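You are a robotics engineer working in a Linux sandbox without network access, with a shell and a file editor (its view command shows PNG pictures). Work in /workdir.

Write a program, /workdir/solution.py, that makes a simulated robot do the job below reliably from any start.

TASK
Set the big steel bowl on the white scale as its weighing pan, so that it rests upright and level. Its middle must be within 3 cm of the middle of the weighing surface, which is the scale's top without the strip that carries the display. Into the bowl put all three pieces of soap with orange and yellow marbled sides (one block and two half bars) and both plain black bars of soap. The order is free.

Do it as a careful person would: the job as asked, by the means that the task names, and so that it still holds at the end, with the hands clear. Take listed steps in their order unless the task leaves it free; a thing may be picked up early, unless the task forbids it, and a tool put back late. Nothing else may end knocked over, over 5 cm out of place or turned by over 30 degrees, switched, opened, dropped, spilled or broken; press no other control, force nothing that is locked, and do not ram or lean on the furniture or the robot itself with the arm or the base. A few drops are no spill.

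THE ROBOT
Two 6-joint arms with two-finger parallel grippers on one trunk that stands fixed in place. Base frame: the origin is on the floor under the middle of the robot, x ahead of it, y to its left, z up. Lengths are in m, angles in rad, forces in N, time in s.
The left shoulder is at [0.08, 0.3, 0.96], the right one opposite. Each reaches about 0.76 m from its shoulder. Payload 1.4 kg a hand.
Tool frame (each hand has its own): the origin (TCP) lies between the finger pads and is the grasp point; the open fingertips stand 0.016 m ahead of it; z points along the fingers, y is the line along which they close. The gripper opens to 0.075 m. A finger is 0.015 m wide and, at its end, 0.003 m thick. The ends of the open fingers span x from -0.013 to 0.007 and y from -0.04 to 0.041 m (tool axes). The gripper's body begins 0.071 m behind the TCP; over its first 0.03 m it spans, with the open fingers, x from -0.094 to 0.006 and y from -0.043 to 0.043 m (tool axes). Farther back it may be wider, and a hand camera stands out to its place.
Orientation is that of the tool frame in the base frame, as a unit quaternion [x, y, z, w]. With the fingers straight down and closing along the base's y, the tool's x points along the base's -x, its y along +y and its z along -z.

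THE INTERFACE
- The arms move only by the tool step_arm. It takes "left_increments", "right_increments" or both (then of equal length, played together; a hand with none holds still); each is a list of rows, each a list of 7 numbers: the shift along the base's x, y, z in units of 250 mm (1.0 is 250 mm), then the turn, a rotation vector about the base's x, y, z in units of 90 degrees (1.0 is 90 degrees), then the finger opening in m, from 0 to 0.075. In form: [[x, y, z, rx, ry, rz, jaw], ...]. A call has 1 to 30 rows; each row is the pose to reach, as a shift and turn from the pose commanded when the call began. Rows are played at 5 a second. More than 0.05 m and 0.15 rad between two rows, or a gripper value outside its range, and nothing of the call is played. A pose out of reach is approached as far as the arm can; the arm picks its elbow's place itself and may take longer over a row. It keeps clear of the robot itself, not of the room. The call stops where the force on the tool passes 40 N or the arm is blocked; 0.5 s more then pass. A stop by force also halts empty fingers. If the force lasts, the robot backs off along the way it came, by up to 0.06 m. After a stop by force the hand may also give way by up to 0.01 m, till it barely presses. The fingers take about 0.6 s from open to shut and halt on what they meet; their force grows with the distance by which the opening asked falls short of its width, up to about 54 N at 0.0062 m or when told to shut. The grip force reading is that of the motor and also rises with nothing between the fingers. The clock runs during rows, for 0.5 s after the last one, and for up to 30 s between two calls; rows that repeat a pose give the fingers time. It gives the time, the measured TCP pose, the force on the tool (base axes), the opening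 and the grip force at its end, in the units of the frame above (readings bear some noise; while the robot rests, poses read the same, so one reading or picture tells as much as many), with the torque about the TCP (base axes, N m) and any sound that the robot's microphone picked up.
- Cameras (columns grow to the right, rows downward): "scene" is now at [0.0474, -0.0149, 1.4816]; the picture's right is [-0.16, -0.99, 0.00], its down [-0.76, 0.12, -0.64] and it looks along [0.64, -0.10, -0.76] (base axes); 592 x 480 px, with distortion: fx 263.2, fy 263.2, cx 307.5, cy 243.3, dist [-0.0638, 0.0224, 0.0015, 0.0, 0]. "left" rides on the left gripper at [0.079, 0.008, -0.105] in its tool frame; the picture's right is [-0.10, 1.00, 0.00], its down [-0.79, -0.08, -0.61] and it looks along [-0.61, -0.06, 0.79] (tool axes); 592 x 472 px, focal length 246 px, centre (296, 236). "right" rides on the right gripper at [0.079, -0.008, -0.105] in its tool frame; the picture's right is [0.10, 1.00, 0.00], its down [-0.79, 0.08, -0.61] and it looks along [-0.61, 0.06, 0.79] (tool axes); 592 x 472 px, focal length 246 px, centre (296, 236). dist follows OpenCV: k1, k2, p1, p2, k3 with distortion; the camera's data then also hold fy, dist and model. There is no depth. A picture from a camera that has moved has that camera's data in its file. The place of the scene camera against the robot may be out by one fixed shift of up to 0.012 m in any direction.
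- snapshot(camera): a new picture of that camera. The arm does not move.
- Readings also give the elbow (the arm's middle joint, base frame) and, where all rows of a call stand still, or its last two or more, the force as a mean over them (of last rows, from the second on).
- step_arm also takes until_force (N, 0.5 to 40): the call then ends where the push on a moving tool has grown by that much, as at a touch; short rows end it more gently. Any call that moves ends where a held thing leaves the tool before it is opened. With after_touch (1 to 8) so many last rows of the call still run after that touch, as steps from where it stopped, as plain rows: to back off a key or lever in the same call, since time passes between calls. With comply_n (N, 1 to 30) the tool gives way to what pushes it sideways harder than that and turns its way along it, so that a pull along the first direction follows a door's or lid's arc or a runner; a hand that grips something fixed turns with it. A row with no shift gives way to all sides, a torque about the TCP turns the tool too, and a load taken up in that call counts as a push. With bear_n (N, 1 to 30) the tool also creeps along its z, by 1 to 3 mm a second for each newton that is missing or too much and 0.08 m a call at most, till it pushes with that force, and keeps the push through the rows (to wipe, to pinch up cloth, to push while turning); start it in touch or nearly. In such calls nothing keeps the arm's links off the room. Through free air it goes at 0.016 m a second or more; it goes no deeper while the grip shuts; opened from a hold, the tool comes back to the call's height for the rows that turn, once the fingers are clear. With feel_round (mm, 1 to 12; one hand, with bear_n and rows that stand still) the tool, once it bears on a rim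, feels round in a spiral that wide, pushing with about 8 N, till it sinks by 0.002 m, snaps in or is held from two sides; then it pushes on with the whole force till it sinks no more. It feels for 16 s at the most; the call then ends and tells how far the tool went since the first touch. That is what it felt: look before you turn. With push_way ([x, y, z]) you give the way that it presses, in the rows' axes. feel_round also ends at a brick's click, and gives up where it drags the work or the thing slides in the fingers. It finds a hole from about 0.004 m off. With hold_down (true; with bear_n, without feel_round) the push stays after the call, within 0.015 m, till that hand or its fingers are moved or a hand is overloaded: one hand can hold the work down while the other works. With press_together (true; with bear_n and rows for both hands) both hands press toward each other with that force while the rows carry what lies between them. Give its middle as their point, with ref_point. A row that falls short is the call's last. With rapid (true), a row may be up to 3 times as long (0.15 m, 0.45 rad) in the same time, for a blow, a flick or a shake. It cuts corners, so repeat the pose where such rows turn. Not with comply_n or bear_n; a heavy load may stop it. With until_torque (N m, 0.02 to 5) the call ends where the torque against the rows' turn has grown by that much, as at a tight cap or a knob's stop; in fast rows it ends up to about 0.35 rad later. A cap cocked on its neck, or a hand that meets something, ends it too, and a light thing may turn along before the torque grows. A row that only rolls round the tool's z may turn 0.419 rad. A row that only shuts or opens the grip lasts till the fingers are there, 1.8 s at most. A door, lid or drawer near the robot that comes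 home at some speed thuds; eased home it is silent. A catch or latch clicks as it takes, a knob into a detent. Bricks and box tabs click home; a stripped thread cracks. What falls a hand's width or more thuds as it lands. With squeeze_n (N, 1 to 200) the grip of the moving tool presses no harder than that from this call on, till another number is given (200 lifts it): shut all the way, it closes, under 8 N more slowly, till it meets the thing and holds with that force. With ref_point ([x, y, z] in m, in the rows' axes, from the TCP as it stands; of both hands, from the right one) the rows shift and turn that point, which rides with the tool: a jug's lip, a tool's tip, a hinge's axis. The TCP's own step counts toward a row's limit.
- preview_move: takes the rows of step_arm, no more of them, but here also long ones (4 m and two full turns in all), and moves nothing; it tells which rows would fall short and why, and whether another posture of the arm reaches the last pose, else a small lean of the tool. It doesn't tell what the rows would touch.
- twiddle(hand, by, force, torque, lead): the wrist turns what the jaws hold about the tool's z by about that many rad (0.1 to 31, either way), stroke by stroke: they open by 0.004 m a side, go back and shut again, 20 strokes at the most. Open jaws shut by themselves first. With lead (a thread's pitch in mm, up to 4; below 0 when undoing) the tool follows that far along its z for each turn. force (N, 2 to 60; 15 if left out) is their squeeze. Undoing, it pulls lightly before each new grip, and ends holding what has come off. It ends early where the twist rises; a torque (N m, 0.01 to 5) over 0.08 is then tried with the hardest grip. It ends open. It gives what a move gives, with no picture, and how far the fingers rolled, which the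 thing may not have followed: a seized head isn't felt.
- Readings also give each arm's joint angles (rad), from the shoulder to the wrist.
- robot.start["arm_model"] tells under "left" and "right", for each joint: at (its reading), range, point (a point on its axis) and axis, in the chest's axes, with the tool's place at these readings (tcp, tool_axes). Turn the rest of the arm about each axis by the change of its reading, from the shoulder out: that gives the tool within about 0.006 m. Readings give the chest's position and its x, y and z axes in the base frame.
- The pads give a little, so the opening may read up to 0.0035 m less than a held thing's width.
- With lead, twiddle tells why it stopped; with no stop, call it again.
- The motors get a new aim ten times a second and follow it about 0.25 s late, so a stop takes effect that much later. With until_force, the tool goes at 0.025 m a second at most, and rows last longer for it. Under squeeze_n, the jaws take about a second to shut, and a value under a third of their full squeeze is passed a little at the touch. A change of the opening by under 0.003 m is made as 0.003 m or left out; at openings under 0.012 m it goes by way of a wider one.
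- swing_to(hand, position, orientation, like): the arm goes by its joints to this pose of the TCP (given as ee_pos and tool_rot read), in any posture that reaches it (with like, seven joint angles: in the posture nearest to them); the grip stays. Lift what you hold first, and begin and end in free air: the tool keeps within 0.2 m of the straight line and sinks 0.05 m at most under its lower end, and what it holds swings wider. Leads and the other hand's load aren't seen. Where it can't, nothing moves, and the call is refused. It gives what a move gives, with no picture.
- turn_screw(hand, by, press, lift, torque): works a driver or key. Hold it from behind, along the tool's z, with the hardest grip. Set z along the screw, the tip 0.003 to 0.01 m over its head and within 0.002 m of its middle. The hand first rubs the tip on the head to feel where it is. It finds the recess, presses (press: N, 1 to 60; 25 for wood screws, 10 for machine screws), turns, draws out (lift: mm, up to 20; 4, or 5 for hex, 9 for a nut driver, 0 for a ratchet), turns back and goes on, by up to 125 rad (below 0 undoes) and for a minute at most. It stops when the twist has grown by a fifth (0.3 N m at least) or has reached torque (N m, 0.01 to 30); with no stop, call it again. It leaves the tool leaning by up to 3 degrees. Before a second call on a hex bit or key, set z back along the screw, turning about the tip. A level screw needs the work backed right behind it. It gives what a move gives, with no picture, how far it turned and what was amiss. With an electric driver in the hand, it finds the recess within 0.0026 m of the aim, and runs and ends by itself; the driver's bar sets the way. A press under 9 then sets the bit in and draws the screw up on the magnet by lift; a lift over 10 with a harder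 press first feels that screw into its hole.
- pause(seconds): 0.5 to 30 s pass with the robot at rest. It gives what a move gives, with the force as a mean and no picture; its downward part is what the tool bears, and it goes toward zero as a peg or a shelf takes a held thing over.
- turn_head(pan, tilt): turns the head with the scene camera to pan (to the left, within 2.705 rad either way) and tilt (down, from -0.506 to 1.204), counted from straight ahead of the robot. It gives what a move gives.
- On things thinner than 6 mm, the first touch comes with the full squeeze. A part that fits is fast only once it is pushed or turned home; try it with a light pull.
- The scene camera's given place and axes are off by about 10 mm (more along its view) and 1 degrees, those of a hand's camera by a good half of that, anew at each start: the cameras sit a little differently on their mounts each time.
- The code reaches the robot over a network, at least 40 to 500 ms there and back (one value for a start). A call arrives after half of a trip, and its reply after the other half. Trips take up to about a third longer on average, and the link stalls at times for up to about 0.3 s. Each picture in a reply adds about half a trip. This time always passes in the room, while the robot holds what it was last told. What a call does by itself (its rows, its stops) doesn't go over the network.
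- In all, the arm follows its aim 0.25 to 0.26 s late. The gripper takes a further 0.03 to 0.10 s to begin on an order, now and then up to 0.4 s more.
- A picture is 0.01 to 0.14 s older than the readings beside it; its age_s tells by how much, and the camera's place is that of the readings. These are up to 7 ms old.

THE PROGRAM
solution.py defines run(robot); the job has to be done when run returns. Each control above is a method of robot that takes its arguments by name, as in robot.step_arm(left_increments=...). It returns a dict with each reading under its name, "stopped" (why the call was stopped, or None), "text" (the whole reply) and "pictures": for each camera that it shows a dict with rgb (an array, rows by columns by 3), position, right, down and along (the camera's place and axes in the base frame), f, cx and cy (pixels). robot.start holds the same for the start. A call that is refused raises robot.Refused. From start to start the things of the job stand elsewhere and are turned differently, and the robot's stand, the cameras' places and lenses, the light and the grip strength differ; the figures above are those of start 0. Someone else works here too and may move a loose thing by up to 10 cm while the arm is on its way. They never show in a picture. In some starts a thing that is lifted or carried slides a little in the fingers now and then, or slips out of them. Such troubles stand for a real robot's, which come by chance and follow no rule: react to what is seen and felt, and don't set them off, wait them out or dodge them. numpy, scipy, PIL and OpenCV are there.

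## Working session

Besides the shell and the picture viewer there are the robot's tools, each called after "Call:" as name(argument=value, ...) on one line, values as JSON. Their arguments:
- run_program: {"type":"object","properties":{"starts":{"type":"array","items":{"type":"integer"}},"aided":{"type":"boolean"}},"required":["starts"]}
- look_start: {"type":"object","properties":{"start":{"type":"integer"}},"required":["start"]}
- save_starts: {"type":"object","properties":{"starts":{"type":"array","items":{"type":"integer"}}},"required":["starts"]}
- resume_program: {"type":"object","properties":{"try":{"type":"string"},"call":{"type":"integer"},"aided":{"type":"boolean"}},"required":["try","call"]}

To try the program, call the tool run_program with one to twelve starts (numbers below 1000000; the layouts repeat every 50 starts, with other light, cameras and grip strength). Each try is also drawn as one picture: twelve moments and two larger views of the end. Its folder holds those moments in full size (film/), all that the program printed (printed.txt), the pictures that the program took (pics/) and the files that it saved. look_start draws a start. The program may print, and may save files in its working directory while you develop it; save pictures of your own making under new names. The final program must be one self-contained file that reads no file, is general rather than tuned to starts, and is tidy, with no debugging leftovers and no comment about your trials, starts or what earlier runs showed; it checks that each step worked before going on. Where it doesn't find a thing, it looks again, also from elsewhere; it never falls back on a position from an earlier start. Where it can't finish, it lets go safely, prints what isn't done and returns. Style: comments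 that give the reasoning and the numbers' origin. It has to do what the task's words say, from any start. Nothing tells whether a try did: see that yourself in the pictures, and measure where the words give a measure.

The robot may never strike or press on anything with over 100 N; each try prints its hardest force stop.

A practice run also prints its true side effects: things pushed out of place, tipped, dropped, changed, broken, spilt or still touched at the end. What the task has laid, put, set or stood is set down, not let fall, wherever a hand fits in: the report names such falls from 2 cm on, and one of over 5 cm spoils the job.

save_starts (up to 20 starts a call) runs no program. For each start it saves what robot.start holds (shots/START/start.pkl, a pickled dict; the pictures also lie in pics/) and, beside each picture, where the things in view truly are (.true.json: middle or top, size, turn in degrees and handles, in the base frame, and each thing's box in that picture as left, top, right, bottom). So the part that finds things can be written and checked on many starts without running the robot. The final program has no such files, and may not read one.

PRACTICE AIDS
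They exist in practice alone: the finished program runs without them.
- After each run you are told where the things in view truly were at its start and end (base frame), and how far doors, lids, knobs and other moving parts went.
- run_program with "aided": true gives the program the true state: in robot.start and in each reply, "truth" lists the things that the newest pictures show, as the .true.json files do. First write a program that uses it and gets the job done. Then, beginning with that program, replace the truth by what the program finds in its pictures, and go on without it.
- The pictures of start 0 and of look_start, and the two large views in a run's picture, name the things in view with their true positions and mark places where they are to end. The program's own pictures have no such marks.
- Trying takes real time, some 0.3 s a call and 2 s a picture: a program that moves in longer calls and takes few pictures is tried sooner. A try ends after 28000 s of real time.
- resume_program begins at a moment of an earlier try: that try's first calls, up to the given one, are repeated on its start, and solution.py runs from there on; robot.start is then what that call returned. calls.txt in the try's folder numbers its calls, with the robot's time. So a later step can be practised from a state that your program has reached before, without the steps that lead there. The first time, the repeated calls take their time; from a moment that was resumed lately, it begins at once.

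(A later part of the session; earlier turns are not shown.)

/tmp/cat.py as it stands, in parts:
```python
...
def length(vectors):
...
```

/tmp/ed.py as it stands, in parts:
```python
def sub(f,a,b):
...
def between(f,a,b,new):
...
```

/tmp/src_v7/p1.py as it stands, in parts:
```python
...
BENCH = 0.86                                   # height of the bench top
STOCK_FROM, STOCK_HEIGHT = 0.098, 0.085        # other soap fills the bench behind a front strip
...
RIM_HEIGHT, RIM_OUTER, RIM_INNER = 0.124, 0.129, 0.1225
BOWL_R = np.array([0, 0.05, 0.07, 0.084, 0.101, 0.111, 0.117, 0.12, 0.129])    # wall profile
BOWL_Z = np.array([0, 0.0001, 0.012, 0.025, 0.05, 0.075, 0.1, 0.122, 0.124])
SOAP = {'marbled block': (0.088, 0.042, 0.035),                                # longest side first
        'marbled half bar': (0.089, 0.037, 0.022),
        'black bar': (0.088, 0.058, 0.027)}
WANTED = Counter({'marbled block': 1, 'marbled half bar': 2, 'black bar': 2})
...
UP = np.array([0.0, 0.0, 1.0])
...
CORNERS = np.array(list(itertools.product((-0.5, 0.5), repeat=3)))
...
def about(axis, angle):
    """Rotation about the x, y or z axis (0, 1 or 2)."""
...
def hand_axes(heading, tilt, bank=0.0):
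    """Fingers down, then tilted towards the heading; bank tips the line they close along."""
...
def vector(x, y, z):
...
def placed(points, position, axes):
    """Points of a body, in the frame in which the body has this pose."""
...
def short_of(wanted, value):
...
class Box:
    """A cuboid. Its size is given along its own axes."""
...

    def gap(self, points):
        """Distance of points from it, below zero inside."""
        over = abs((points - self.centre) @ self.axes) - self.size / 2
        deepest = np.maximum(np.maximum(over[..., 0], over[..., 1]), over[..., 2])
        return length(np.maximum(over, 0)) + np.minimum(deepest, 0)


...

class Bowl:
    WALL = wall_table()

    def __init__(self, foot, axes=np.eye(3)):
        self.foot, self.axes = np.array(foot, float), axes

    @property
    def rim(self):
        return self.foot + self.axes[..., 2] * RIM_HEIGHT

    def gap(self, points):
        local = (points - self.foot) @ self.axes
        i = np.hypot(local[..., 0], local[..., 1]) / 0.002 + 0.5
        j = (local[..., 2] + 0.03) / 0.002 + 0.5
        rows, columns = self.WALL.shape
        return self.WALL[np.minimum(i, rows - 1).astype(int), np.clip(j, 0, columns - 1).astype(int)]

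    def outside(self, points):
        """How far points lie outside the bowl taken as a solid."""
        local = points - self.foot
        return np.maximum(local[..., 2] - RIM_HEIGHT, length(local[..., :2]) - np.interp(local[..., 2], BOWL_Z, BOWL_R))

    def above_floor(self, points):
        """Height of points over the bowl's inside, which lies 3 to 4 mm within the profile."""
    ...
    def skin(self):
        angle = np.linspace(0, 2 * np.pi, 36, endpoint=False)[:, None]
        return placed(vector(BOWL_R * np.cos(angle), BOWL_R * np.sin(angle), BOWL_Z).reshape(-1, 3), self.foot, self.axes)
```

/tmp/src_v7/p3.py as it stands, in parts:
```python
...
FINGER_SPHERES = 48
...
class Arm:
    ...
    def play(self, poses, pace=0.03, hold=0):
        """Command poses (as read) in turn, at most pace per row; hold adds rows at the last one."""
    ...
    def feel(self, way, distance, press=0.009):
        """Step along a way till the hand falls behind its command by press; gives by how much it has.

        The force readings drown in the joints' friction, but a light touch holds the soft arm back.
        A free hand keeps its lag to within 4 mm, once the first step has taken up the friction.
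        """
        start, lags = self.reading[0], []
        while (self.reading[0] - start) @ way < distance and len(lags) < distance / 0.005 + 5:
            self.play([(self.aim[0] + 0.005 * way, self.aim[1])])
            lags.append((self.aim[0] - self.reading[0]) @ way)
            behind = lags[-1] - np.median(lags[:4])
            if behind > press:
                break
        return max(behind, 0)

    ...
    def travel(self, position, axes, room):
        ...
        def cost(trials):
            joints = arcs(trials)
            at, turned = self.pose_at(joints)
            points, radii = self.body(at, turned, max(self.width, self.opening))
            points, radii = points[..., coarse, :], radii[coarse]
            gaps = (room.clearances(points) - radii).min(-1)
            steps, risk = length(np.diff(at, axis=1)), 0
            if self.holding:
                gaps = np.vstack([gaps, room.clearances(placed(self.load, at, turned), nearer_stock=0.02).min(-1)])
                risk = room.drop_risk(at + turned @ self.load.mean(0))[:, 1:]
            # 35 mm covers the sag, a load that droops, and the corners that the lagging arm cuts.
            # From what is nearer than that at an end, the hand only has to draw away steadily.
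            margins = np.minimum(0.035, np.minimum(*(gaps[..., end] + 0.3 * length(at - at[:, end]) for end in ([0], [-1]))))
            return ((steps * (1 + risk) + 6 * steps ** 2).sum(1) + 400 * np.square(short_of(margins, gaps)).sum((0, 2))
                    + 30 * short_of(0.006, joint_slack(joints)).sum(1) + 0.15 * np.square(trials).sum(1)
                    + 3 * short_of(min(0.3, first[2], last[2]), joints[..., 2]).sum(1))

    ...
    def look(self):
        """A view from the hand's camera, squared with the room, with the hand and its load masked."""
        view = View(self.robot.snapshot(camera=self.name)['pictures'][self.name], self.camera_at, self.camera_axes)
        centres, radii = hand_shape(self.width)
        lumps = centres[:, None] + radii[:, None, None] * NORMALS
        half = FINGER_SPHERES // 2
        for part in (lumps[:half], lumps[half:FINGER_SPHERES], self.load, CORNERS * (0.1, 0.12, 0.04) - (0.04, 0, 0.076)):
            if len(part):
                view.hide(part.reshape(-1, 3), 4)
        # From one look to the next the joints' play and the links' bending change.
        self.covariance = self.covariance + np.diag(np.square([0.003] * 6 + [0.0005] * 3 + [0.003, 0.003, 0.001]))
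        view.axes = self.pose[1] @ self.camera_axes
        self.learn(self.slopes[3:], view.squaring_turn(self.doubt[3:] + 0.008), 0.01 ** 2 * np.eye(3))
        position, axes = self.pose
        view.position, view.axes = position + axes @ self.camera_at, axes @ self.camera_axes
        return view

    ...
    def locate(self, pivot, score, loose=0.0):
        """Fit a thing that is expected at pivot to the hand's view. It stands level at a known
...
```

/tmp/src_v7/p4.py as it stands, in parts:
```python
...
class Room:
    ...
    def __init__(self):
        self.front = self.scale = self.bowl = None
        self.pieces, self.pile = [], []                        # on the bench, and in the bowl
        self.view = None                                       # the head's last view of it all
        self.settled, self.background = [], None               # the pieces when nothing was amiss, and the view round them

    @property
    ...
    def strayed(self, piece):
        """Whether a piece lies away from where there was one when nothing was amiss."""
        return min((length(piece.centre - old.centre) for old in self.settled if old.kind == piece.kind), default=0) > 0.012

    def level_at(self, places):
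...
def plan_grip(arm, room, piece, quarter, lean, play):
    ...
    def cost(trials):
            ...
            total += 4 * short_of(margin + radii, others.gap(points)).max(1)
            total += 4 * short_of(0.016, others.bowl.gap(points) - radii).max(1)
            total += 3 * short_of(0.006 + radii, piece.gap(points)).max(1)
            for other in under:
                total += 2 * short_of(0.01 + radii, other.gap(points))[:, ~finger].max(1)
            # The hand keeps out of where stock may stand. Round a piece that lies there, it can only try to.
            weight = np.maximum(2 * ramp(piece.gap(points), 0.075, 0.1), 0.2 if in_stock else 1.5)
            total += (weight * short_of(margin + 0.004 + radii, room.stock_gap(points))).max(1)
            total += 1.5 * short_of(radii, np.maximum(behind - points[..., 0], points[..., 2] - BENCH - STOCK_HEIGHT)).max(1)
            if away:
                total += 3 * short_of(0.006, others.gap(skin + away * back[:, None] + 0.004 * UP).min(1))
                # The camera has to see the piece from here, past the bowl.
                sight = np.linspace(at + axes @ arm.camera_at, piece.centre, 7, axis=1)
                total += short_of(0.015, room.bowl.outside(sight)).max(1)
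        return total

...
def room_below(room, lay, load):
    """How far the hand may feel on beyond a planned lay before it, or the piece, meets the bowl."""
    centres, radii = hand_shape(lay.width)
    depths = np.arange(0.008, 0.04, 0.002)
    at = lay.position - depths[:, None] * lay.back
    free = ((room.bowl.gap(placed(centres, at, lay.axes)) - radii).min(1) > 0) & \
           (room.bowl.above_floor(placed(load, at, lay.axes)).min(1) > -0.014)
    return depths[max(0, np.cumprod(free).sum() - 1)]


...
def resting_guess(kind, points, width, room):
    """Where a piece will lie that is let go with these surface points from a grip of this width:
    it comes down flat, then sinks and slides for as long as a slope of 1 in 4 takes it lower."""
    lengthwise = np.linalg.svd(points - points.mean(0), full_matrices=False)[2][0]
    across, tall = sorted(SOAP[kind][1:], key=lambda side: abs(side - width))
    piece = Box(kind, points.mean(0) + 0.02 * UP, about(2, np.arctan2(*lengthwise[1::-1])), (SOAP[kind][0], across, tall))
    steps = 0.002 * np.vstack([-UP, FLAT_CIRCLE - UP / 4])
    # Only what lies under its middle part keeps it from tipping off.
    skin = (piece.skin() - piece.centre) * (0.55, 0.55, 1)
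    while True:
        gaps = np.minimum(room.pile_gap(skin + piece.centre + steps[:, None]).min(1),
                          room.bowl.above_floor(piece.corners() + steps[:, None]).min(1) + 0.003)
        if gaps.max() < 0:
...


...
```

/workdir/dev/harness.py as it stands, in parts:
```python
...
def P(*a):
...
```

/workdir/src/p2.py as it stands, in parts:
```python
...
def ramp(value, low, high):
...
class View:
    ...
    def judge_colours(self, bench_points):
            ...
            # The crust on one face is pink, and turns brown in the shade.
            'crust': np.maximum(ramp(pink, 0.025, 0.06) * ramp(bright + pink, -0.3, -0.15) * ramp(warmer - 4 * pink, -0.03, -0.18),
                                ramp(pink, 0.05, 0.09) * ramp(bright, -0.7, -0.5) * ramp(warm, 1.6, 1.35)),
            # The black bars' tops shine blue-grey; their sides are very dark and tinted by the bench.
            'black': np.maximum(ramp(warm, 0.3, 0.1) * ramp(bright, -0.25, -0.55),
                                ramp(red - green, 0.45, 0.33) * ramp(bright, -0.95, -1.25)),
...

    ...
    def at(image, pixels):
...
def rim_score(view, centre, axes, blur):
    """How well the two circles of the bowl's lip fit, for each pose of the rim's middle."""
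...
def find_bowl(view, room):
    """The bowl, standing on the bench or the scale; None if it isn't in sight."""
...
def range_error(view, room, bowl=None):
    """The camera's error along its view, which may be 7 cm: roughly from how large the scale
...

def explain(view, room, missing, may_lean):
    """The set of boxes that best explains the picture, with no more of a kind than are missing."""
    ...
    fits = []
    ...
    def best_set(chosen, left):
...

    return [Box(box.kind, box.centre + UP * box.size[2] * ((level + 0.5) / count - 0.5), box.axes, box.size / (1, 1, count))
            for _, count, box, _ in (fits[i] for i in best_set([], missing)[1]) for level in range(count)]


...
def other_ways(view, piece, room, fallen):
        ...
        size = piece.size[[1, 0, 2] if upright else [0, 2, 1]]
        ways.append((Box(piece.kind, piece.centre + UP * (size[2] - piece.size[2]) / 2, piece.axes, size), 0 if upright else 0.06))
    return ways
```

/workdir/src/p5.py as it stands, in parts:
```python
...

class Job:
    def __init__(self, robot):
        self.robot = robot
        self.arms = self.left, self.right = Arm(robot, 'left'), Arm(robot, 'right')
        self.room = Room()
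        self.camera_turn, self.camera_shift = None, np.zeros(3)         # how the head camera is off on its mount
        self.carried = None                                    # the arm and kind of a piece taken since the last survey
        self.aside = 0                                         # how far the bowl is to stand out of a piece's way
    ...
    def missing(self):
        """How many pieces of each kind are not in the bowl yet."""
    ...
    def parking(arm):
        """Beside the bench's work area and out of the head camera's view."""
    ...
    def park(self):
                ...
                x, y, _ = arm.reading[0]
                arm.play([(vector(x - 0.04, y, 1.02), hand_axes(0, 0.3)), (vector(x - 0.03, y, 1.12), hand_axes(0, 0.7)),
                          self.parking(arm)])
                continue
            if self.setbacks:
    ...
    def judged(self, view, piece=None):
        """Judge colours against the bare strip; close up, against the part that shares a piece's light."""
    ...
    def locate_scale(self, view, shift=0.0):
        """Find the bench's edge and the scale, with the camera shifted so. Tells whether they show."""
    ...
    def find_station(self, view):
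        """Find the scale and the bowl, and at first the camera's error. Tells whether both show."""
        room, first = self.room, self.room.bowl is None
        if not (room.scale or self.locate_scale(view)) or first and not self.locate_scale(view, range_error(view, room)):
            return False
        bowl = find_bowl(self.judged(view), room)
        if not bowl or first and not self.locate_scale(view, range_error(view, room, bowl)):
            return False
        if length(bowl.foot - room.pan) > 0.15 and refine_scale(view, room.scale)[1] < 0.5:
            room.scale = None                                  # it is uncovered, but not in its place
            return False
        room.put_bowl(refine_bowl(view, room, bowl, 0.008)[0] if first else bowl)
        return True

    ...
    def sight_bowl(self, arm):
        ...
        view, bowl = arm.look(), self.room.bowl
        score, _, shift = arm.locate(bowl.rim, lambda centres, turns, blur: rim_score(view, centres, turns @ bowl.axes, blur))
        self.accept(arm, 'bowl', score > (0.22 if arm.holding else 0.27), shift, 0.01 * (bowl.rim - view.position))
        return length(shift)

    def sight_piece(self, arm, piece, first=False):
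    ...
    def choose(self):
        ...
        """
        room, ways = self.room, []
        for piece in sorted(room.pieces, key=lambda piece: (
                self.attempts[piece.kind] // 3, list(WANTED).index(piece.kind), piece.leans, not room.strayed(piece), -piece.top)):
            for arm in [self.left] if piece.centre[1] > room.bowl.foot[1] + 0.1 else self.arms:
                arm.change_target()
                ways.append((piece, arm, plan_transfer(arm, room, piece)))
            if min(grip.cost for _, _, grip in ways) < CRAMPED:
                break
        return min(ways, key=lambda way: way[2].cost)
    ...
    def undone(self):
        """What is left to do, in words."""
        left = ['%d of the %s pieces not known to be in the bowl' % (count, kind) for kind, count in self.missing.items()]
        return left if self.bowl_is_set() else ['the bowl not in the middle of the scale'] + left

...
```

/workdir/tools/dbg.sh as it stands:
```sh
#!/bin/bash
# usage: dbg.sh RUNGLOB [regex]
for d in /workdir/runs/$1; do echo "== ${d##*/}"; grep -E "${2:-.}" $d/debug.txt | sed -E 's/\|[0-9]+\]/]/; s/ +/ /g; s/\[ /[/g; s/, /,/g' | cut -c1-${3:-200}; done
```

```bash
cd /workdir && tools/dbg.sh 030_start67 "SETBACK|SURVEY|truth|width|!!" 300; tools/dbg.sh 030_start64 "SETBACK|LAY|feel|peek rel" 200; python tools/stock.py "030*"; python tools/carry.py "030*" | tail -20
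```

```text
== 030_start67
[4] SURVEY pan [593 -71 878] yaw 0.3 front -113 pile 0 bowl [28 -233 -18] lack[-21,143,874]93/27 lack[-21,143,900]93/27 half[-66,290,879]71/37 half[-66,290,916]71/37 ed b[-75,388,904]109/88
[4] truth steb[640,-310,922](-90,0) kit [612,-80,878](90,None) marh[546,210,916](-90,0) marh[545,209,879](-90,0) marb[534,304,904](164,0) tarr[590,67,900](-90,0) tarr[586,61,873](-90,0)
[47] SURVEY pile 0 bowl [-5 8 0] lack[-21,144,874]94/27 lack[-21,144,900]94/27 half[-66,290,879]71/37 half[-66,290,916]71/37 ed b[-75,388,904]109/88
[47] truth steb[606,-72,940](-87,0) kit [612,-80,878](90,None) marh[546,210,916](-90,0) marh[545,209,879](-90,0) marb[534,304,904](164,0) tarr[590,67,900](-90,0) tarr[586,61,873](-90,0)
[95] SURVEY pile 1 bowl [-5 8 0] lack[-20,145,874]95/27 lack[-20,145,900]95/27 half[-66,290,879]71/37 half[-66,290,916]71/37
[112] !! stopped in row 5 (left hand): the held thing left the tool; the commanded pose is now the measured one ['stopped in row 5 (left hand): the held thing left the tool; the commanded pose is now the measured one']
[112] SETBACK the load slipped out of the fingers ['transfer','pick','lift','move','_dropplay','play'] [[528,201,958],[250,-501,1106]]
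[116] SURVEY pile 1 bowl [-5 9 0] lack[-20,145,874]95/27 lack[-20,145,900]95/27 half[-58,295,879]69/37 half[-58,295,916]69/37
[116] truth steb[606,-72,940](-87,0) marh[555,216,915](-92,0) marh[546,209,879](-90,0) marb[597,-82,902](50,90) tarr[590,67,900](-90,0) tarr[586,61,873](-90,0)
[160] SURVEY pile 2 bowl [0 6 0] lack[-21,144,874]95/27 lack[-21,144,900]95/27 half[-64,290,878]69/37
[205] SURVEY pile 3 bowl [0 7 0] lack[-21,144,874]95/27 lack[-21,144,900]95/27
[223] !! stopped in row 6 (left hand): the held thing left the tool; the commanded pose is now the measured one ['stopped in row 6 (left hand): the held thing left the tool; the commanded pose is now the measured one']
[223] SETBACK the load slipped out of the fingers ['transfer','pick','lift','move','_dropplay','play'] [[577,136,950],[250,-501,1106]]
[228] SURVEY pile 3 bowl [0 8 0] lack[-14,162,874]103/27 lack[-14,162,900]103/27
[228] truth steb[609,-73,940](-89,0) marh[653,-56,916](102,35) marh[608,-61,925](140,42) marb[597,-85,902](45,90) tarr[596,82,900](-75,0) tarr[586,61,873](-90,0)
[272] SURVEY pile 4 bowl [1 7 0] lack[-23,141,874]92/27
[316] SURVEY pile 5 bowl [1 6 0] 
[316] truth steb[609,-73,940](-89,0) marh[652,-56,915](104,53) marb[594,-87,902](44,90) tarr[578,-43,943](-41,24) tarr[552,-54,964](-32,24)
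== 030_start64
[28] feel 15 lags 5 6 7 7 7 9 13 17 21 side [8 5 0]
[33] peek release ('ste',[513,-29,942],-8.0,2)
[35] peek released ('ste',[514,-27,940],-8.0,0)
[52] LAY p[-51 23 47] head -26 tilt 27 bank 0 mid [-28 11 36] back [-0.208 0.101 0.973] cost 0.040
[75] feel 12 lags -1 0 -1 1 0 0 0 0 0 2 5 8 12 side [8 -6 2] above plan -4 range 12
[76] peek release ('mar',[-15,6,34],97.0,71) believed [-17 5 36] bowl ([514,-27,940],-8.0,0)
[78] peek released ('mar',[-2,0,20],61.0,90)
[95] LAY p[-15 60 59] head -40 tilt 31 bank 9 mid [4 44 52] back [-0.187 0.099 0.977] cost 0.058
[111] feel 10 lags 1 1 2 4 7 7 9 10 11 side [2 -1 0] above plan 14 range 19
[112] peek release ('mar',[6,40,66],158.0,11) believed [4 45 67] bowl ([514,-27,940],-8.0,0)
[114] peek released ('mar',[13,39,27],168.0,54)
[133] LAY p[-60 -19 59] head -23 tilt 33 bank -13 mid [-37 -27 51] back [-0.148 0.124 0.981] cost 0.060
[152] feel 9 lags 0 2 2 2 5 6 8 10 10 11 11 side [1 -1 0] above plan 4 range 17
[153] peek release ('mar',[-39,-30,56],178.0,15) believed [-37 -28 55] bowl ([514,-27,940],-8.0,0)
[155] peek released ('mar',[-36,-28,39],174.0,27)
[176] LAY p[-42 12 72] head -20 tilt 43 bank -0 mid [-22 -3 60] back [-0.104 0.038 0.994] cost 0.061
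[191] feel 12 lags 2 3 2 2 3 3 5 8 11 15 side [5 -4 1] above plan 10 range 17
[192] peek release ('tar',[-17,-5,71],-22.0,2) believed [-19 -9 72] bowl ([514,-27,940],-8.0,0)
[194] peek released ('tar',[-16,-2,63],-21.0,22)
[214] LAY p[-7 41 92] head -21 tilt 42 bank -6 mid [13 29 84] back [-0.279 0.141 0.95 ] cost 0.085
[232] feel 11 lags -1 0 0 -1 -1 0 1 0 1 4 7 11 side [6 -3 2] above plan -3 range 17
[233] peek release ('tar',[21,27,84],-22.0,6) believed [20 25 83] bowl ([514,-27,940],-8.0,0)
[235] peek released ('tar',[28,48,60],-29.0,47)
030_start38 245     2s [8,40] bowl h36 l26/29 stock h14 l10 edge 65
030_start38 289     2s [0,32] bowl h34 l25/22 stock h12 l10 edge 91
030_start52 178     2s [0,40] bowl h36 l12/22 stock h15 l11 edge 49
030_start52 224     2s [0,40] bowl h36 l25/17 stock h12 l8 edge 57
030_start64 174     2s [4,40] bowl h36 l24/29 stock h13 l11 edge 81
030_start64 212     2s [0,36] bowl h36 l25/30 stock h9 l7 edge 90
030_start66 209     2s [4,40] bowl h36 l19/27 stock h14 l12 edge 75
030_start66 254     2s [0,36] bowl h35 l25/23 stock h8 l11 edge 89
030_start67 243     2s [-4,28] bowl h36 l22/20 stock h15 l3 edge 54
030_start67 288     2s [-4,36] bowl h36 l21/23 stock h8 l9 edge 52
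030_start70 231     2s [0,40] bowl h37 l18/23 stock h15 l10 edge 54
030_start70 277     2s [0,40] bowl h38 l24/28 stock h10 l6 edge 50
030_start71 225     2s [0,40] bowl h36 l23/13 stock h14 l8 edge 72
030_start71 271     2s [0,36] bowl h30 l25/12 stock h8 l10 edge 60
030_start72 221     2s [-20,12] bowl h36 l71/33 stock h18 l6 edge 64
030_start72 262     1s [0,32] bowl h36 l23/20 stock h11 l12 edge 52
```

```bash
cd /workdir && cat > tools/feels.py <<'E'
import sys,glob,re,numpy as np
rows=[]
for g in sys.argv[1:]:
  for d in sorted(glob.glob('/workdir/runs/'+g)):
    try:L=open(d+'/debug.txt').read().split('\n')
    except: continue
    kind=None
    for i,l in enumerate(L):
        m=re.search(r'GRIP (\w+ \w+)',l)
        if m:kind=m.group(1)
        m=re.search(r'feel (\d+) lags ([-\d ]+) side (\[.*?\]) above plan (-?\d+) range (-?\d+)',l)
        if m:
            lags=list(map(int,m.group(2).split()))
            z=[re.search(r'peek release\w* \(\'\w+\', \[(-?\d+), (-?\d+), (-?\d+)\], (\S+), (\d+)',x) for x in L[i+1:i+5] if 'peek release' in x]
            if len(z)==2 and all(z):
                rows.append((d.split('/')[-1],kind,int(m.group(1)),lags,m.group(3),int(m.group(4)),int(z[0].group(3)),int(z[1].group(3))))
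print(len(rows))
for r in rows:
    s=r[3][-1]-r[3][-3] if len(r[3])>2 else 9
    if (r[2]>=9 and s<=4) or r[6]-r[7]>=30: print(r[0],r[1],'behind',r[2],'slope',s,r[3],r[4],'above',r[5],'z',r[6],r[7],'drop',r[6]-r[7])
import collections
print(collections.Counter(r[3][-1]-r[3][-3] for r in rows if r[2]>=9 and len(r[3])>2))
for k in set(r[1] for r in rows):
    print(k,np.percentile([r[6]-r[7] for r in rows if r[1]==k],[10,50,90,100]),np.percentile([r[6] for r in rows if r[1]==k],[10,50,90,100]))
E
python tools/feels.py "020*" "021*" "023*" "025*" "029*" "030*"
```

```text
222
020_start12 black bar behind 12 slope 7 [3, 3, 3, 2, 4, 3, 3, 3, 2, 3, 3, 2, 4, 8, 11, 15] [ 7 -5  5] above -9 z 118 88 drop 30
020_start13 black bar behind 12 slope 7 [4, 8, 8, 10, 9, 9, 10, 9, 9, 9, 10, 13, 16, 20] [ 7 -6  4] above -2 z 96 63 drop 33
020_start13 black bar behind 3 slope 4 [1, 0, 2, 2, 1, -1, 1, -1, 0, -1, 0, -1, 0, 1, 0, 0, 0, 1, 3, 5] [ 1 -3  2] above -39 z 98 63 drop 35
020_start14 black bar behind 12 slope 5 [-1, 0, 0, -1, -1, 0, 0, -1, 0, 0, 4, 6, 8, 11] [ 9 -4  4] above -7 z 89 58 drop 31
020_start16 black bar behind 11 slope 6 [1, 3, 3, 3, 5, 8, 10, 14] [ 1 -1  0] above 21 z 90 53 drop 37
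020_start18 black bar behind 0 slope -10 [-2, -1, -2, -3, -5, -6, -6, -2, -5, -5, -6, -3, 1, 3, 5, 7, -5] [1 1 0] above -31 z 94 53 drop 41
020_start19 black bar behind 10 slope 8 [0, 0, 1, 0, 0, 0, 0, 0, 1, 0, 3, 7, 11] [ 5 -4  3] above -2 z 90 45 drop 45
020_start19 black bar behind 9 slope 8 [0, 0, 1, 0, 1, 0, 1, 2, 6, 10] [ 3 -4  2] above 9 z 100 63 drop 37
020_start21 marbled block behind 11 slope 4 [0, -1, 0, 0, 1, 0, 0, -1, 0, 2, 6, 8, 10] [ 9 -7  5] above -7 z 47 24 drop 23
020_start21 black bar behind 11 slope 4 [0, 1, 1, 2, 2, 1, 1, 2, 0, 2, 4, 8, 9, 12] [ 7 -6  7] above -10 z 98 64 drop 34
020_start21 black bar behind 11 slope 8 [-1, 0, -1, 0, -2, 0, -2, -1, -1, 0, 2, 7, 10] [ 5 -4  5] above -8 z 99 63 drop 36
020_start22 black bar behind 10 slope 6 [-1, 0, 1, 0, 0, -1, 0, -4, -1, 0, 4, 7, 10] [ 5 -4  4] above -5 z 90 57 drop 33
020_start23 black bar behind 9 slope 7 [5, 8, 8, 7, 7, 6, 6, 6, 5, 5, 6, 9, 13, 16] [ 5 -6  4] above -1 z 91 57 drop 34
020_start24 black bar behind 11 slope 4 [1, 0, 1, 1, 1, 1, 0, 2, -1, -1, -1, 1, 3, 5, 8, 9, 12] [ 9 -6  8] above -13 z 117 115 drop 2
021_start25 marbled block behind 10 slope 7 [1, 2, 4, 6, 6, 9, 13] [ 1 -2  0] above 23 z 68 26 drop 42
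021_start25 marbled half behind 9 slope 0 [2, 2, 6, 8, 8, 11, 12, 13, 13, 13] [ 2 -3  1] above 13 z 65 39 drop 26
021_start26 marbled block behind 10 slope 3 [-3, -2, -2, -1, 2, -1, 0, 1, 4, 5, 7] [ 4 -5  3] above 5 z 53 22 drop 31
021_start26 black bar behind 10 slope 3 [-1, -1, -2, -2, -1, -2, 0, 2, 5, 7, 8] [ 7 -3  5] above 0 z 106 50 drop 56
021_start28 marbled half behind 9 slope 4 [3, 5, 7, 9, 11, 11, 11, 11, 11, 11, 11, 11, 11, 11, 12, 13, 16] [ 8 -3  2] above -19 z 43 38 drop 5
021_start30 black bar behind 9 slope 4 [-1, -1, -2, -1, -2, -1, -1, 2, 4, 5, 8] [ 7 -5  5] above -1 z 90 89 drop 1
023_start26 marbled block behind 10 slope 6 [4, 2, 1, 0, 3, 2, 0, 1, 3, 4, 6, 9, 12] [ 7 -6  4] above 3 z 54 22 drop 32
023_start27 marbled block behind 0 slope -2 [-2, -3, -2, -1, -1, 0, -1, -2, -3, -1, -1, -3] [-1 -1  0] above -12 z 53 23 drop 30
023_start34 marbled half behind 0 slope 0 [-2, -2, -3, -2, -1, -3, -2, -2, -3, -2, -3] [ 2 -1  1] above -13 z 69 30 drop 39
023_start36 black bar behind 10 slope 4 [-1, 1, -1, 2, 2, 1, 1, 1, 1, 3, 6, 9, 10] [ 9 -8  5] above -8 z 64 62 drop 2
025_start37 marbled half behind 3 slope -3 [3, 2, 0, 4, 2, 0, -1, 1, 1, 2, 1, 5, 8, 11, 5] [ 4 -3  2] above -22 z 58 26 drop 32
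025_start38 marbled half behind 10 slope 7 [-1, -1, 1, 0, 1, 1, 2, 6, 9] [ 5 -4  1] above 14 z 68 37 drop 31
025_start39 marbled half behind 0 slope -1 [-1, 0, 0, -1, -1, -4, -2, -5, -3, -3, -1, -4] [-4  3 -3] above -15 z 65 27 drop 38
025_start52 marbled half behind 12 slope 7 [-3, 0, -3, -3, -3, -2, -6, -3, -5, -2, 2, 6, 9] [ 4 -4  3] above -8 z 74 35 drop 39
025_start55 marbled half behind 11 slope 4 [0, -1, 4, 5, 9, 8, 10, 10, 9, 10, 9, 10, 9, 11, 13] [ 6 -4  2] above -16 z 42 32 drop 10
025_start59 marbled half behind 10 slope 5 [1, -1, 0, 0, 1, -1, 0, 2, 5, 8, 10] [ 7 -5  3] above 2 z 64 27 drop 37
029_start60 marbled half behind 10 slope 7 [-1, -2, -1, 0, 2, 4, 9] [ 4 -2  1] above 25 z 89 35 drop 54
029_start62 marbled block behind 11 slope 4 [0, -1, -1, -1, 0, -1, -1, 0, 2, 6, 8, 10] [ 8 -7  4] above -2 z 39 20 drop 19
029_start63 marbled half behind 10 slope 6 [4, 7, 11, 11, 11, 11, 11, 11, 11, 11, 10, 11, 13, 16, 19] [ 9 -6  4] above -9 z 64 33 drop 31
029_start64 marbled half behind 9 slope 2 [2, 1, 4, 5, 5, 7, 10, 10, 10, 12] [ 2 -2  0] above 8 z 57 33 drop 24
029_start64 black bar behind 9 slope 6 [0, 0, 0, 0, 1, 1, 0, 3, 6, 9] [ 4 -5  2] above 10 z 92 59 drop 33
029_start67 black bar behind 13 slope 4 [-1, 0, -2, 0, -3, -2, -1, -1, -1, 3, 6, 8, 8, 12] [ 6 -6  6] above -5 z 91 85 drop 6
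029_start69 marbled half behind 10 slope 5 [-2, 2, 4, 3, 1, 3, 4, 4, 4, 7, 10, 12] [ 8 -5  3] above 5 z 63 28 drop 35
030_start38 marbled half behind 9 slope 7 [0, -1, -1, -1, -1, -1, -1, -1, -1, 0, 2, 6, 9] [ 6 -4  2] above -6 z 59 26 drop 33
030_start38 black bar behind 10 slope 3 [1, 1, 1, 1, 1, 2, 2, 2, 3, 5, 8, 7, 11] [ 6 -1  2] above 1 z 65 57 drop 8
030_start52 marbled half behind 12 slope 7 [1, 1, -2, 0, -1, -2, -3, -3, -3, -1, 2, 5, 9, 12] [ 7 -4  4] above -10 z 73 31 drop 42
030_start64 marbled half behind 10 slope 2 [1, 1, 2, 4, 7, 7, 9, 10, 11] [ 2 -1  0] above 14 z 66 27 drop 39
030_start64 marbled half behind 9 slope 1 [0, 2, 2, 2, 5, 6, 8, 10, 10, 11, 11] [ 1 -1  0] above 4 z 56 39 drop 17
030_start66 marbled half behind 10 slope 3 [2, 2, 6, 7, 7, 8, 8, 7, 7, 8, 8, 11, 11, 14] [ 6 -3  1] above -6 z 55 46 drop 9
030_start67 black bar behind 10 slope 3 [0, -2, -2, -1, 2, 4, 5, 5, 8] [ 5 -4  3] above 12 z 85 65 drop 20
030_start70 marbled block behind 9 slope 4 [-1, 1, 1, -1, 1, 0, 0, 0, 3, 5, 6, 9] [ 5 -6  4] above -6 z 71 26 drop 45
030_start71 marbled half behind 3 slope 3 [-2, -1, 0, -2, -1, -2, -3, -3, -3, -2, -1, 1] [ 1 -1  1] above -9 z 61 31 drop 30
030_start72 black bar behind 12 slope 4 [1, 1, 1, 3, 4, 5, 6, 9, 9, 13] [-1 -1  0] above 11 z 71 65 drop 6
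Counter({7: 45, 6: 40, 5: 39, 8: 16, 4: 11, 3: 5, 2: 2, 0: 1, 1: 1})
marbled half [ 2.8 16.  32.2 54. ] [44.8 59.  69.  89. ]
marbled block [14.  22.  28.4 45. ] [37.  46.  53.6 71. ]
black bar [ 1.   6.  33.3 56. ] [ 63.   84.5  98.  118. ]
```

```bash
cd /workdir && cat > tools/feel2.py <<'E'
import sys,glob,re,pickle,numpy as np
np.set_printoptions(precision=0,suppress=True,linewidth=200)
out=[]
for g in sys.argv[1:]:
  for d in sorted(glob.glob('/workdir/runs/'+g)):
    try:M,P=pickle.load(open(d+'/moves.pkl','rb'));L=open(d+'/debug.txt').read().split('\n')
    except: continue
    if len(P[0])<7: continue
    runs=[];cur=[]
    for p in P:
        if p[4]:cur.append(p)
        elif cur:runs.append(cur);cur=[]
    back=None;info={}
    for i,l in enumerate(L):
        m=re.search(r'LAY .* back \[(.*?)\]',l)
        if m:back=np.array(m.group(1).split(),float)
        m=re.search(r'\[(\d+)\|.*feel .*above plan (-?\d+)',l)
        if m:
            z=[re.search(r'peek release\w* \(\'\w+\', \[(-?\d+), (-?\d+), (-?\d+)\]',x) for x in L[i+1:i+5] if 'peek release' in x]
            info[int(m.group(1))]=(back,int(m.group(2)),[int(x.group(3)) for x in z if x])
    for r in runs:
        if r[-1][5] not in info: continue
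        back,above,z=info[r[-1][5]]
        lag=np.array([p[6] for p in r])*1000;b=lag-np.median(lag[:4],0)
        jl=np.array([p[1]-p[2] for p in r])*1000;jb=jl-np.median(jl[:4],0)
        out.append((d.split('/')[-1],b@-back,np.linalg.norm(b,axis=1),jb[-1],above,z))
print(len(out))
hit=[o for o in out if o[1][-1]>8.7]
print(np.percentile([o[2][-1]/o[1][-1]*100 for o in hit],[1,3,5,10,25,50,75,90]))
print('joint',np.percentile([o[3] for o in hit],[10,50,90],axis=0))
for o in hit:
    if o[2][-1]/o[1][-1]<1.15: print(o[0],o[1][-5:],o[2][-5:],'j',o[3],o[4],o[5])
print('max norm before along>4', np.percentile([o[2][o[1]<4].max() for o in out],[50,90,99,100]))
E
python tools/feel2.py "020*" "021*" "023*" "025*" "029*" "030*"
```

```text
222
[101. 102. 105. 113. 120. 130. 140. 145.]
joint [[-2. 12. -7.  1. -3. -3.]
 [ 0. 17.  4. 13.  0.  0.]
 [ 2. 22. 13. 23.  3.  3.]]
020_start16 [ 0.  3.  5.  7. 11.] [ 1.  3.  5.  7. 11.] j [ 2. 19.  4. -5. -1.  1.] 21 [90, 53]
020_start18 [ 0.  2.  5.  7. 12.] [ 1.  2.  6.  9. 14.] j [  2.  27. -10.  15.  -3.  -1.] -7 [65, 63]
020_start18 [ 0. -1.  2.  6. 10.] [ 1.  1.  2.  7. 11.] j [ 2. 19. -1.  6. -4.  1.] 0 [97, 94]
020_start19 [-0.  0.  2.  5.  9.] [ 0.  1.  2.  6. 10.] j [ 2. 20. -5. 11.  0.  1.] 9 [100, 63]
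020_start22 [ 1.  1.  3.  7. 11.] [ 2.  1.  5.  9. 13.] j [  2.  26. -10.   9.  -1.   0.] -15 [58, 57]
020_start23 [-1.  0.  2.  6. 10.] [ 1.  1.  3.  7. 11.] j [ 2. 18.  2.  0. -0.  1.] -17 [57, 57]
020_start23 [ 1.  1.  5.  9. 12.] [ 3.  2.  5.  9. 13.] j [ 1. 25. -2.  3.  0.  1.] -14 [74, 63]
021_start25 [ 1.  4.  3.  6. 10.] [ 1.  4.  3.  6. 10.] j [ 2. 14.  5. -3. -1.  0.] 23 [68, 26]
021_start25 [7. 8. 9. 8. 9.] [7. 8. 9. 9. 9.] j [ 0. 17. -1.  1. -1. -0.] 13 [65, 39]
021_start28 [ 8.  7.  6.  8. 12.] [ 8.  8.  7.  9. 13.] j [-1. 22.  0.  9.  1. -1.] 1 [62, 37]
021_start28 [ 4.  4.  4.  8. 12.] [ 4.  4.  5.  9. 13.] j [ 0. 16.  7.  9. -0.  2.] 1 [66, 63]
023_start27 [-1. -1.  3.  7. 11.] [ 2.  2.  3.  7. 11.] j [  1.  32. -24.  13.   0.   3.] -10 [61, 38]
023_start27 [ 2.  1.  5.  9. 13.] [ 2.  2.  5. 10. 14.] j [-0. 23. -1. 10.  1. -0.] 13 [78, 66]
029_start60 [ 0.  1.  3.  5. 10.] [ 1.  1.  3.  6. 10.] j [-0. 15. -3. 12. -0.  0.] 25 [89, 35]
029_start63 [ 6.  4.  6.  9. 11.] [ 6.  5.  6. 10. 12.] j [ 3. 18. -1. 13.  4.  3.] 2 [66, 64]
029_start64 [4. 7. 7. 7. 9.] [4. 7. 7. 7. 9.] j [-0. 17.  2. -3.  1. -2.] 8 [57, 33]
029_start64 [-1.  2.  5.  8. 11.] [ 2.  2.  5.  9. 12.] j [ 0. 19.  6. -8.  5. -1.] -2 [63, 54]
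029_start64 [ 4.  5.  5.  8. 10.] [ 4.  6.  6.  9. 10.] j [ -0.  20.   3. -14.   0.   1.] 17 [73, 58]
029_start69 [ 0.  2.  3.  7. 10.] [ 1.  2.  3.  7. 11.] j [ 2. 19. -1.  5.  2. -0.] -6 [62, 56]
030_start38 [ 2.  4.  7.  6. 10.] [ 2.  4.  7.  7. 11.] j [-2. 17.  3.  4. -4. -1.] 1 [65, 57]
030_start64 [ 5.  5.  7.  8. 10.] [ 5.  6.  7.  8. 10.] j [ 1. 17.  4.  1. -0.  2.] 14 [66, 27]
030_start64 [6. 9. 8. 9. 9.] [6. 9. 8. 9. 9.] j [ 0. 21. -2.  4. -1.  1.] 4 [56, 39]
030_start64 [ 0.  3.  6.  9. 12.] [ 1.  3.  7. 10. 14.] j [ 2. 15. 11. 12. -2.  4.] 10 [71, 63]
030_start72 [ 4.  4.  8.  8. 12.] [ 4.  5.  8.  8. 12.] j [ 1. 19.  3. -3. -1.  0.] 11 [71, 65]
max norm before along>4 [ 4.  6.  7. 10.]
```

```bash
cd /workdir && cp -r src /tmp/src_v8 && cat /tmp/ed.py && python - <<'E'
exec(open('/tmp/ed.py').read())
sub('src/p3.py','''        A free hand keeps its lag to within 4 mm, once the first step has taken up the friction.
        """''','''        A free hand mostly keeps its lag to within 4 mm, once the first step has taken up the friction.
        A sticking shoulder may add up to 11 mm, but unlike a touch it does not push the hand aside.
        """''')
sub('src/p3.py','''            lags.append((self.aim[0] - self.reading[0]) @ way)
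            behind = lags[-1] - np.median(lags[:4])
            if behind > press:
                break
        return max(behind, 0)''','''            lags.append(self.aim[0] - self.reading[0])
            behind = lags[-1] - np.median(lags[:4], 0)
            if behind @ way > press and length(behind) > press + 0.003:
                break
        return max(behind @ way, 0)''')
sub('src/p4.py','np.arange(0.008, 0.04, 0.002)','np.arange(0.008, 0.06, 0.002)')
E
awk 'length>120{print FILENAME":"FNR": "length}' src/p*.py; python -m pyflakes --version 2>/dev/null; python -m pycodestyle --version 2>/dev/null
```

```text
def sub(f,a,b):
    f='/workdir/'+f;s=open(f).read();assert s.count(a)==1,(f,a,s.count(a));open(f,'w').write(s.replace(a,b))
def between(f,a,b,new):
    f='/workdir/'+f;s=open(f).read();assert s.count(a)==1,(f,a,s.count(a));i=s.index(a);j=s.index(b,i) if b else len(s);open(f,'w').write(s[:i]+new+s[j:])
src/p1.py:186: 122
src/p2.py:57: 131
src/p2.py:376: 124
src/p2.py:409: 131
src/p3.py:311: 125
src/p3.py:328: 122
src/p4.py:10: 123
src/p4.py:30: 124
src/p4.py:143: 125
src/p4.py:259: 122
src/p5.py:33: 121
src/p5.py:74: 121
src/p5.py:148: 126
src/p5.py:235: 131
src/p5.py:309: 122
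```

```bash
cd /workdir && python - <<'E'
exec(open('/tmp/ed.py').read())
sub('src/p1.py','''        return self.WALL[np.minimum(i, rows - 1).astype(int), np.clip(j, 0, columns - 1).astype(int)]
''','''        return self.WALL[np.minimum(i, rows - 1).astype(int), np.clip(j, 0, columns - 1).astype(int)]
''')
sub('src/p1.py','''        local = points - self.foot
        return np.maximum(local[..., 2] - RIM_HEIGHT, length(local[..., :2]) - np.interp(local[..., 2], BOWL_Z, BOWL_R))
''','''        local = points - self.foot
        beside = length(local[..., :2]) - np.interp(local[..., 2], BOWL_Z, BOWL_R)
        return np.maximum(local[..., 2] - RIM_HEIGHT, beside)
''')
sub('src/p1.py','''        return placed(vector(BOWL_R * np.cos(angle), BOWL_R * np.sin(angle), BOWL_Z).reshape(-1, 3), self.foot, self.axes)
''','''        wall = vector(BOWL_R * np.cos(angle), BOWL_R * np.sin(angle), BOWL_Z)
        return placed(wall.reshape(-1, 3), self.foot, self.axes)
''')
sub('src/p1.py','''class Bowl:
    WALL''','''class Bowl:
    """The bowl, placed by the middle of its foot."""
    WALL''')
sub('src/p1.py','''    def gap(self, points):
        local = (points - self.foot) @ self.axes
''','''    def gap(self, points):
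        """Distance of points from its wall."""
        local = (points - self.foot) @ self.axes
''')
sub('src/p2.py','''            'crust': np.maximum(ramp(pink, 0.025, 0.06) * ramp(bright + pink, -0.3, -0.15) * ramp(warmer - 4 * pink, -0.03, -0.18),
                                ramp(pink, 0.05, 0.09) * ramp(bright, -0.7, -0.5) * ramp(warm, 1.6, 1.35)),
''','''            'crust': np.maximum(
                ramp(pink, 0.025, 0.06) * ramp(bright + pink, -0.3, -0.15) * ramp(warmer - 4 * pink, -0.03, -0.18),
                ramp(pink, 0.05, 0.09) * ramp(bright, -0.7, -0.5) * ramp(warm, 1.6, 1.35)),
''')
sub('src/p2.py','''    return [Box(box.kind, box.centre + UP * box.size[2] * ((level + 0.5) / count - 0.5), box.axes, box.size / (1, 1, count))
            for _, count, box, _ in (fits[i] for i in best_set([], missing)[1]) for level in range(count)]
''','''    return [piece for i in best_set([], missing)[1] for piece in unstacked(fits[i][2], fits[i][1])]
''')
sub('src/p2.py','''def explain(view''','''def unstacked(box, count):
    """The pieces of a stack of this many."""
    heights = box.size[2] * ((np.arange(count) + 0.5) / count - 0.5)
    return [Box(box.kind, box.centre + height * UP, box.axes, box.size / (1, 1, count)) for height in heights]


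def explain(view''')
sub('src/p2.py','''        ways.append((Box(piece.kind, piece.centre + UP * (size[2] - piece.size[2]) / 2, piece.axes, size), 0 if upright else 0.06))
''','''        swapped = Box(piece.kind, piece.centre + UP * (size[2] - piece.size[2]) / 2, piece.axes, size)
        ways.append((swapped, 0 if upright else 0.06))
''')
sub('src/p3.py','''            margins = np.minimum(0.035, np.minimum(*(gaps[..., end] + 0.3 * length(at - at[:, end]) for end in ([0], [-1]))))
''','''            drawing_away = [gaps[..., end] + 0.3 * length(at - at[:, end]) for end in ([0], [-1])]
            margins = np.minimum(0.035, np.minimum(*drawing_away))
''')
sub('src/p3.py','''        half = FINGER_SPHERES // 2
        for part in (lumps[:half], lumps[half:FINGER_SPHERES], self.load, CORNERS * (0.1, 0.12, 0.04) - (0.04, 0, 0.076)):
''','''        half, palm = FINGER_SPHERES // 2, CORNERS * (0.1, 0.12, 0.04) - (0.04, 0, 0.076)
        for part in (lumps[:half], lumps[half:FINGER_SPHERES], palm, self.load):
''')
sub('src/p4.py','''        self.settled, self.background = [], None               # the pieces when nothing was amiss, and the view round them
''','''        self.settled = []                                      # the pieces when nothing was amiss
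        self.background = None                                 # the view then, without them
''')
sub('src/p4.py','''        return min((length(piece.centre - old.centre) for old in self.settled if old.kind == piece.kind), default=0) > 0.012
''','''        distances = [length(piece.centre - old.centre) for old in self.settled if old.kind == piece.kind]
        return min(distances, default=0) > 0.012
''')
sub('src/p4.py','''            total += 1.5 * short_of(radii, np.maximum(behind - points[..., 0], points[..., 2] - BENCH - STOCK_HEIGHT)).max(1)
''','''            over_stock = points[..., 2] - BENCH - STOCK_HEIGHT
            total += 1.5 * short_of(radii, np.maximum(behind - points[..., 0], over_stock)).max(1)
''')
sub('src/p4.py','''    piece = Box(kind, points.mean(0) + 0.02 * UP, about(2, np.arctan2(*lengthwise[1::-1])), (SOAP[kind][0], across, tall))
''','''    axes = about(2, np.arctan2(*lengthwise[1::-1]))
    piece = Box(kind, points.mean(0) + 0.02 * UP, axes, (SOAP[kind][0], across, tall))
''')
sub('src/p5.py','''                arm.play([(vector(x - 0.04, y, 1.02), hand_axes(0, 0.3)), (vector(x - 0.03, y, 1.12), hand_axes(0, 0.7)),
                          self.parking(arm)])
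''','''                arm.play([(vector(x - 0.04, y, 1.02), hand_axes(0, 0.3)),
                          (vector(x - 0.03, y, 1.12), hand_axes(0, 0.7)), self.parking(arm)])
''')
between('src/p5.py','''        room, first = self.room, self.room.bowl is None
''','''        if length(bowl.foot - room.pan) > 0.15''','''        room, first = self.room, self.room.bowl is None
        if not room.scale and not self.locate_scale(view):
            return False
        if first and not self.locate_scale(view, range_error(view, room)):
            return False
        bowl = find_bowl(self.judged(view), room)
        if not bowl:
            return False
        if first and not self.locate_scale(view, range_error(view, room, bowl)):
            return False
''')
sub('src/p5.py','''        score, _, shift = arm.locate(bowl.rim, lambda centres, turns, blur: rim_score(view, centres, turns @ bowl.axes, blur))
''','''        score, _, shift = arm.locate(
            bowl.rim, lambda centres, turns, blur: rim_score(view, centres, turns @ bowl.axes, blur))
        # The rim scores 0.33 to 0.56, and less where a load hides its near side.
''')
sub('src/p5.py','''        room, ways = self.room, []
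        for piece in sorted(room.pieces, key=lambda piece: (
                self.attempts[piece.kind] // 3, list(WANTED).index(piece.kind), piece.leans, not room.strayed(piece), -piece.top)):
''','''        room, ways = self.room, []

        def rank(piece):
            return (self.attempts[piece.kind] // 3, list(WANTED).index(piece.kind), piece.leans,
                    not room.strayed(piece), -piece.top)

        for piece in sorted(room.pieces, key=rank):
''')
sub('src/p5.py','''        left = ['%d of the %s pieces not known to be in the bowl' % (count, kind) for kind, count in self.missing.items()]
''','''        left = ['%d x %s not known to be in the bowl' % (count, kind) for kind, count in self.missing.items()]
''')
sub('src/p5.py','''        self.camera_turn, self.camera_shift = None, np.zeros(3)         # how the head camera is off on its mount
''','''        self.camera_turn = None                                # how the head camera is turned on its mount
        self.camera_shift = np.zeros(3)                        # and how it is shifted along its view
''')
sub('src/p5.py','''class Job:
    def __init__''','''class Job:
    """The steps of the job. Each begins with a look and raises Setback where a check fails."""

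    def __init__''')
E
awk 'length>120{print FILENAME":"FNR": "length}' src/p*.py; ./mk.sh final; python - <<'E'
import ast,re,collections
s=open('/workdir/solution.py').read();t=ast.parse(s)
names=set()
for n in ast.walk(t):
    if isinstance(n,(ast.FunctionDef,ast.ClassDef)):names.add(n.name)
    if isinstance(n,ast.Name) and isinstance(n.ctx,ast.Store):names.add(n.id)
    if isinstance(n,ast.Attribute) and isinstance(n.ctx,ast.Store):names.add(n.attr)
loads=collections.Counter()
for n in ast.walk(t):
    if isinstance(n,ast.Name) and isinstance(n.ctx,ast.Load):loads[n.id]+=1
    if isinstance(n,ast.Attribute) and isinstance(n.ctx,ast.Load):loads[n.attr]+=1
print('unused',[n for n in names if not loads[n]])
for f in ast.walk(t):
    if isinstance(f,ast.FunctionDef):
        st={n.id for n in ast.walk(f) if isinstance(n,ast.Name) and isinstance(n.ctx,ast.Store)}|{a.arg for a in f.args.args}
        ld={n.id for n in ast.walk(f) if isinstance(n,ast.Name) and isinstance(n.ctx,ast.Load)}
        if st-ld-{'_','self'}:print(f.name,st-ld-{'_','self'})
E
./mk.sh
```

```text
1635 solution.py
unused ['_', '__init__']
1787 solution.py
```

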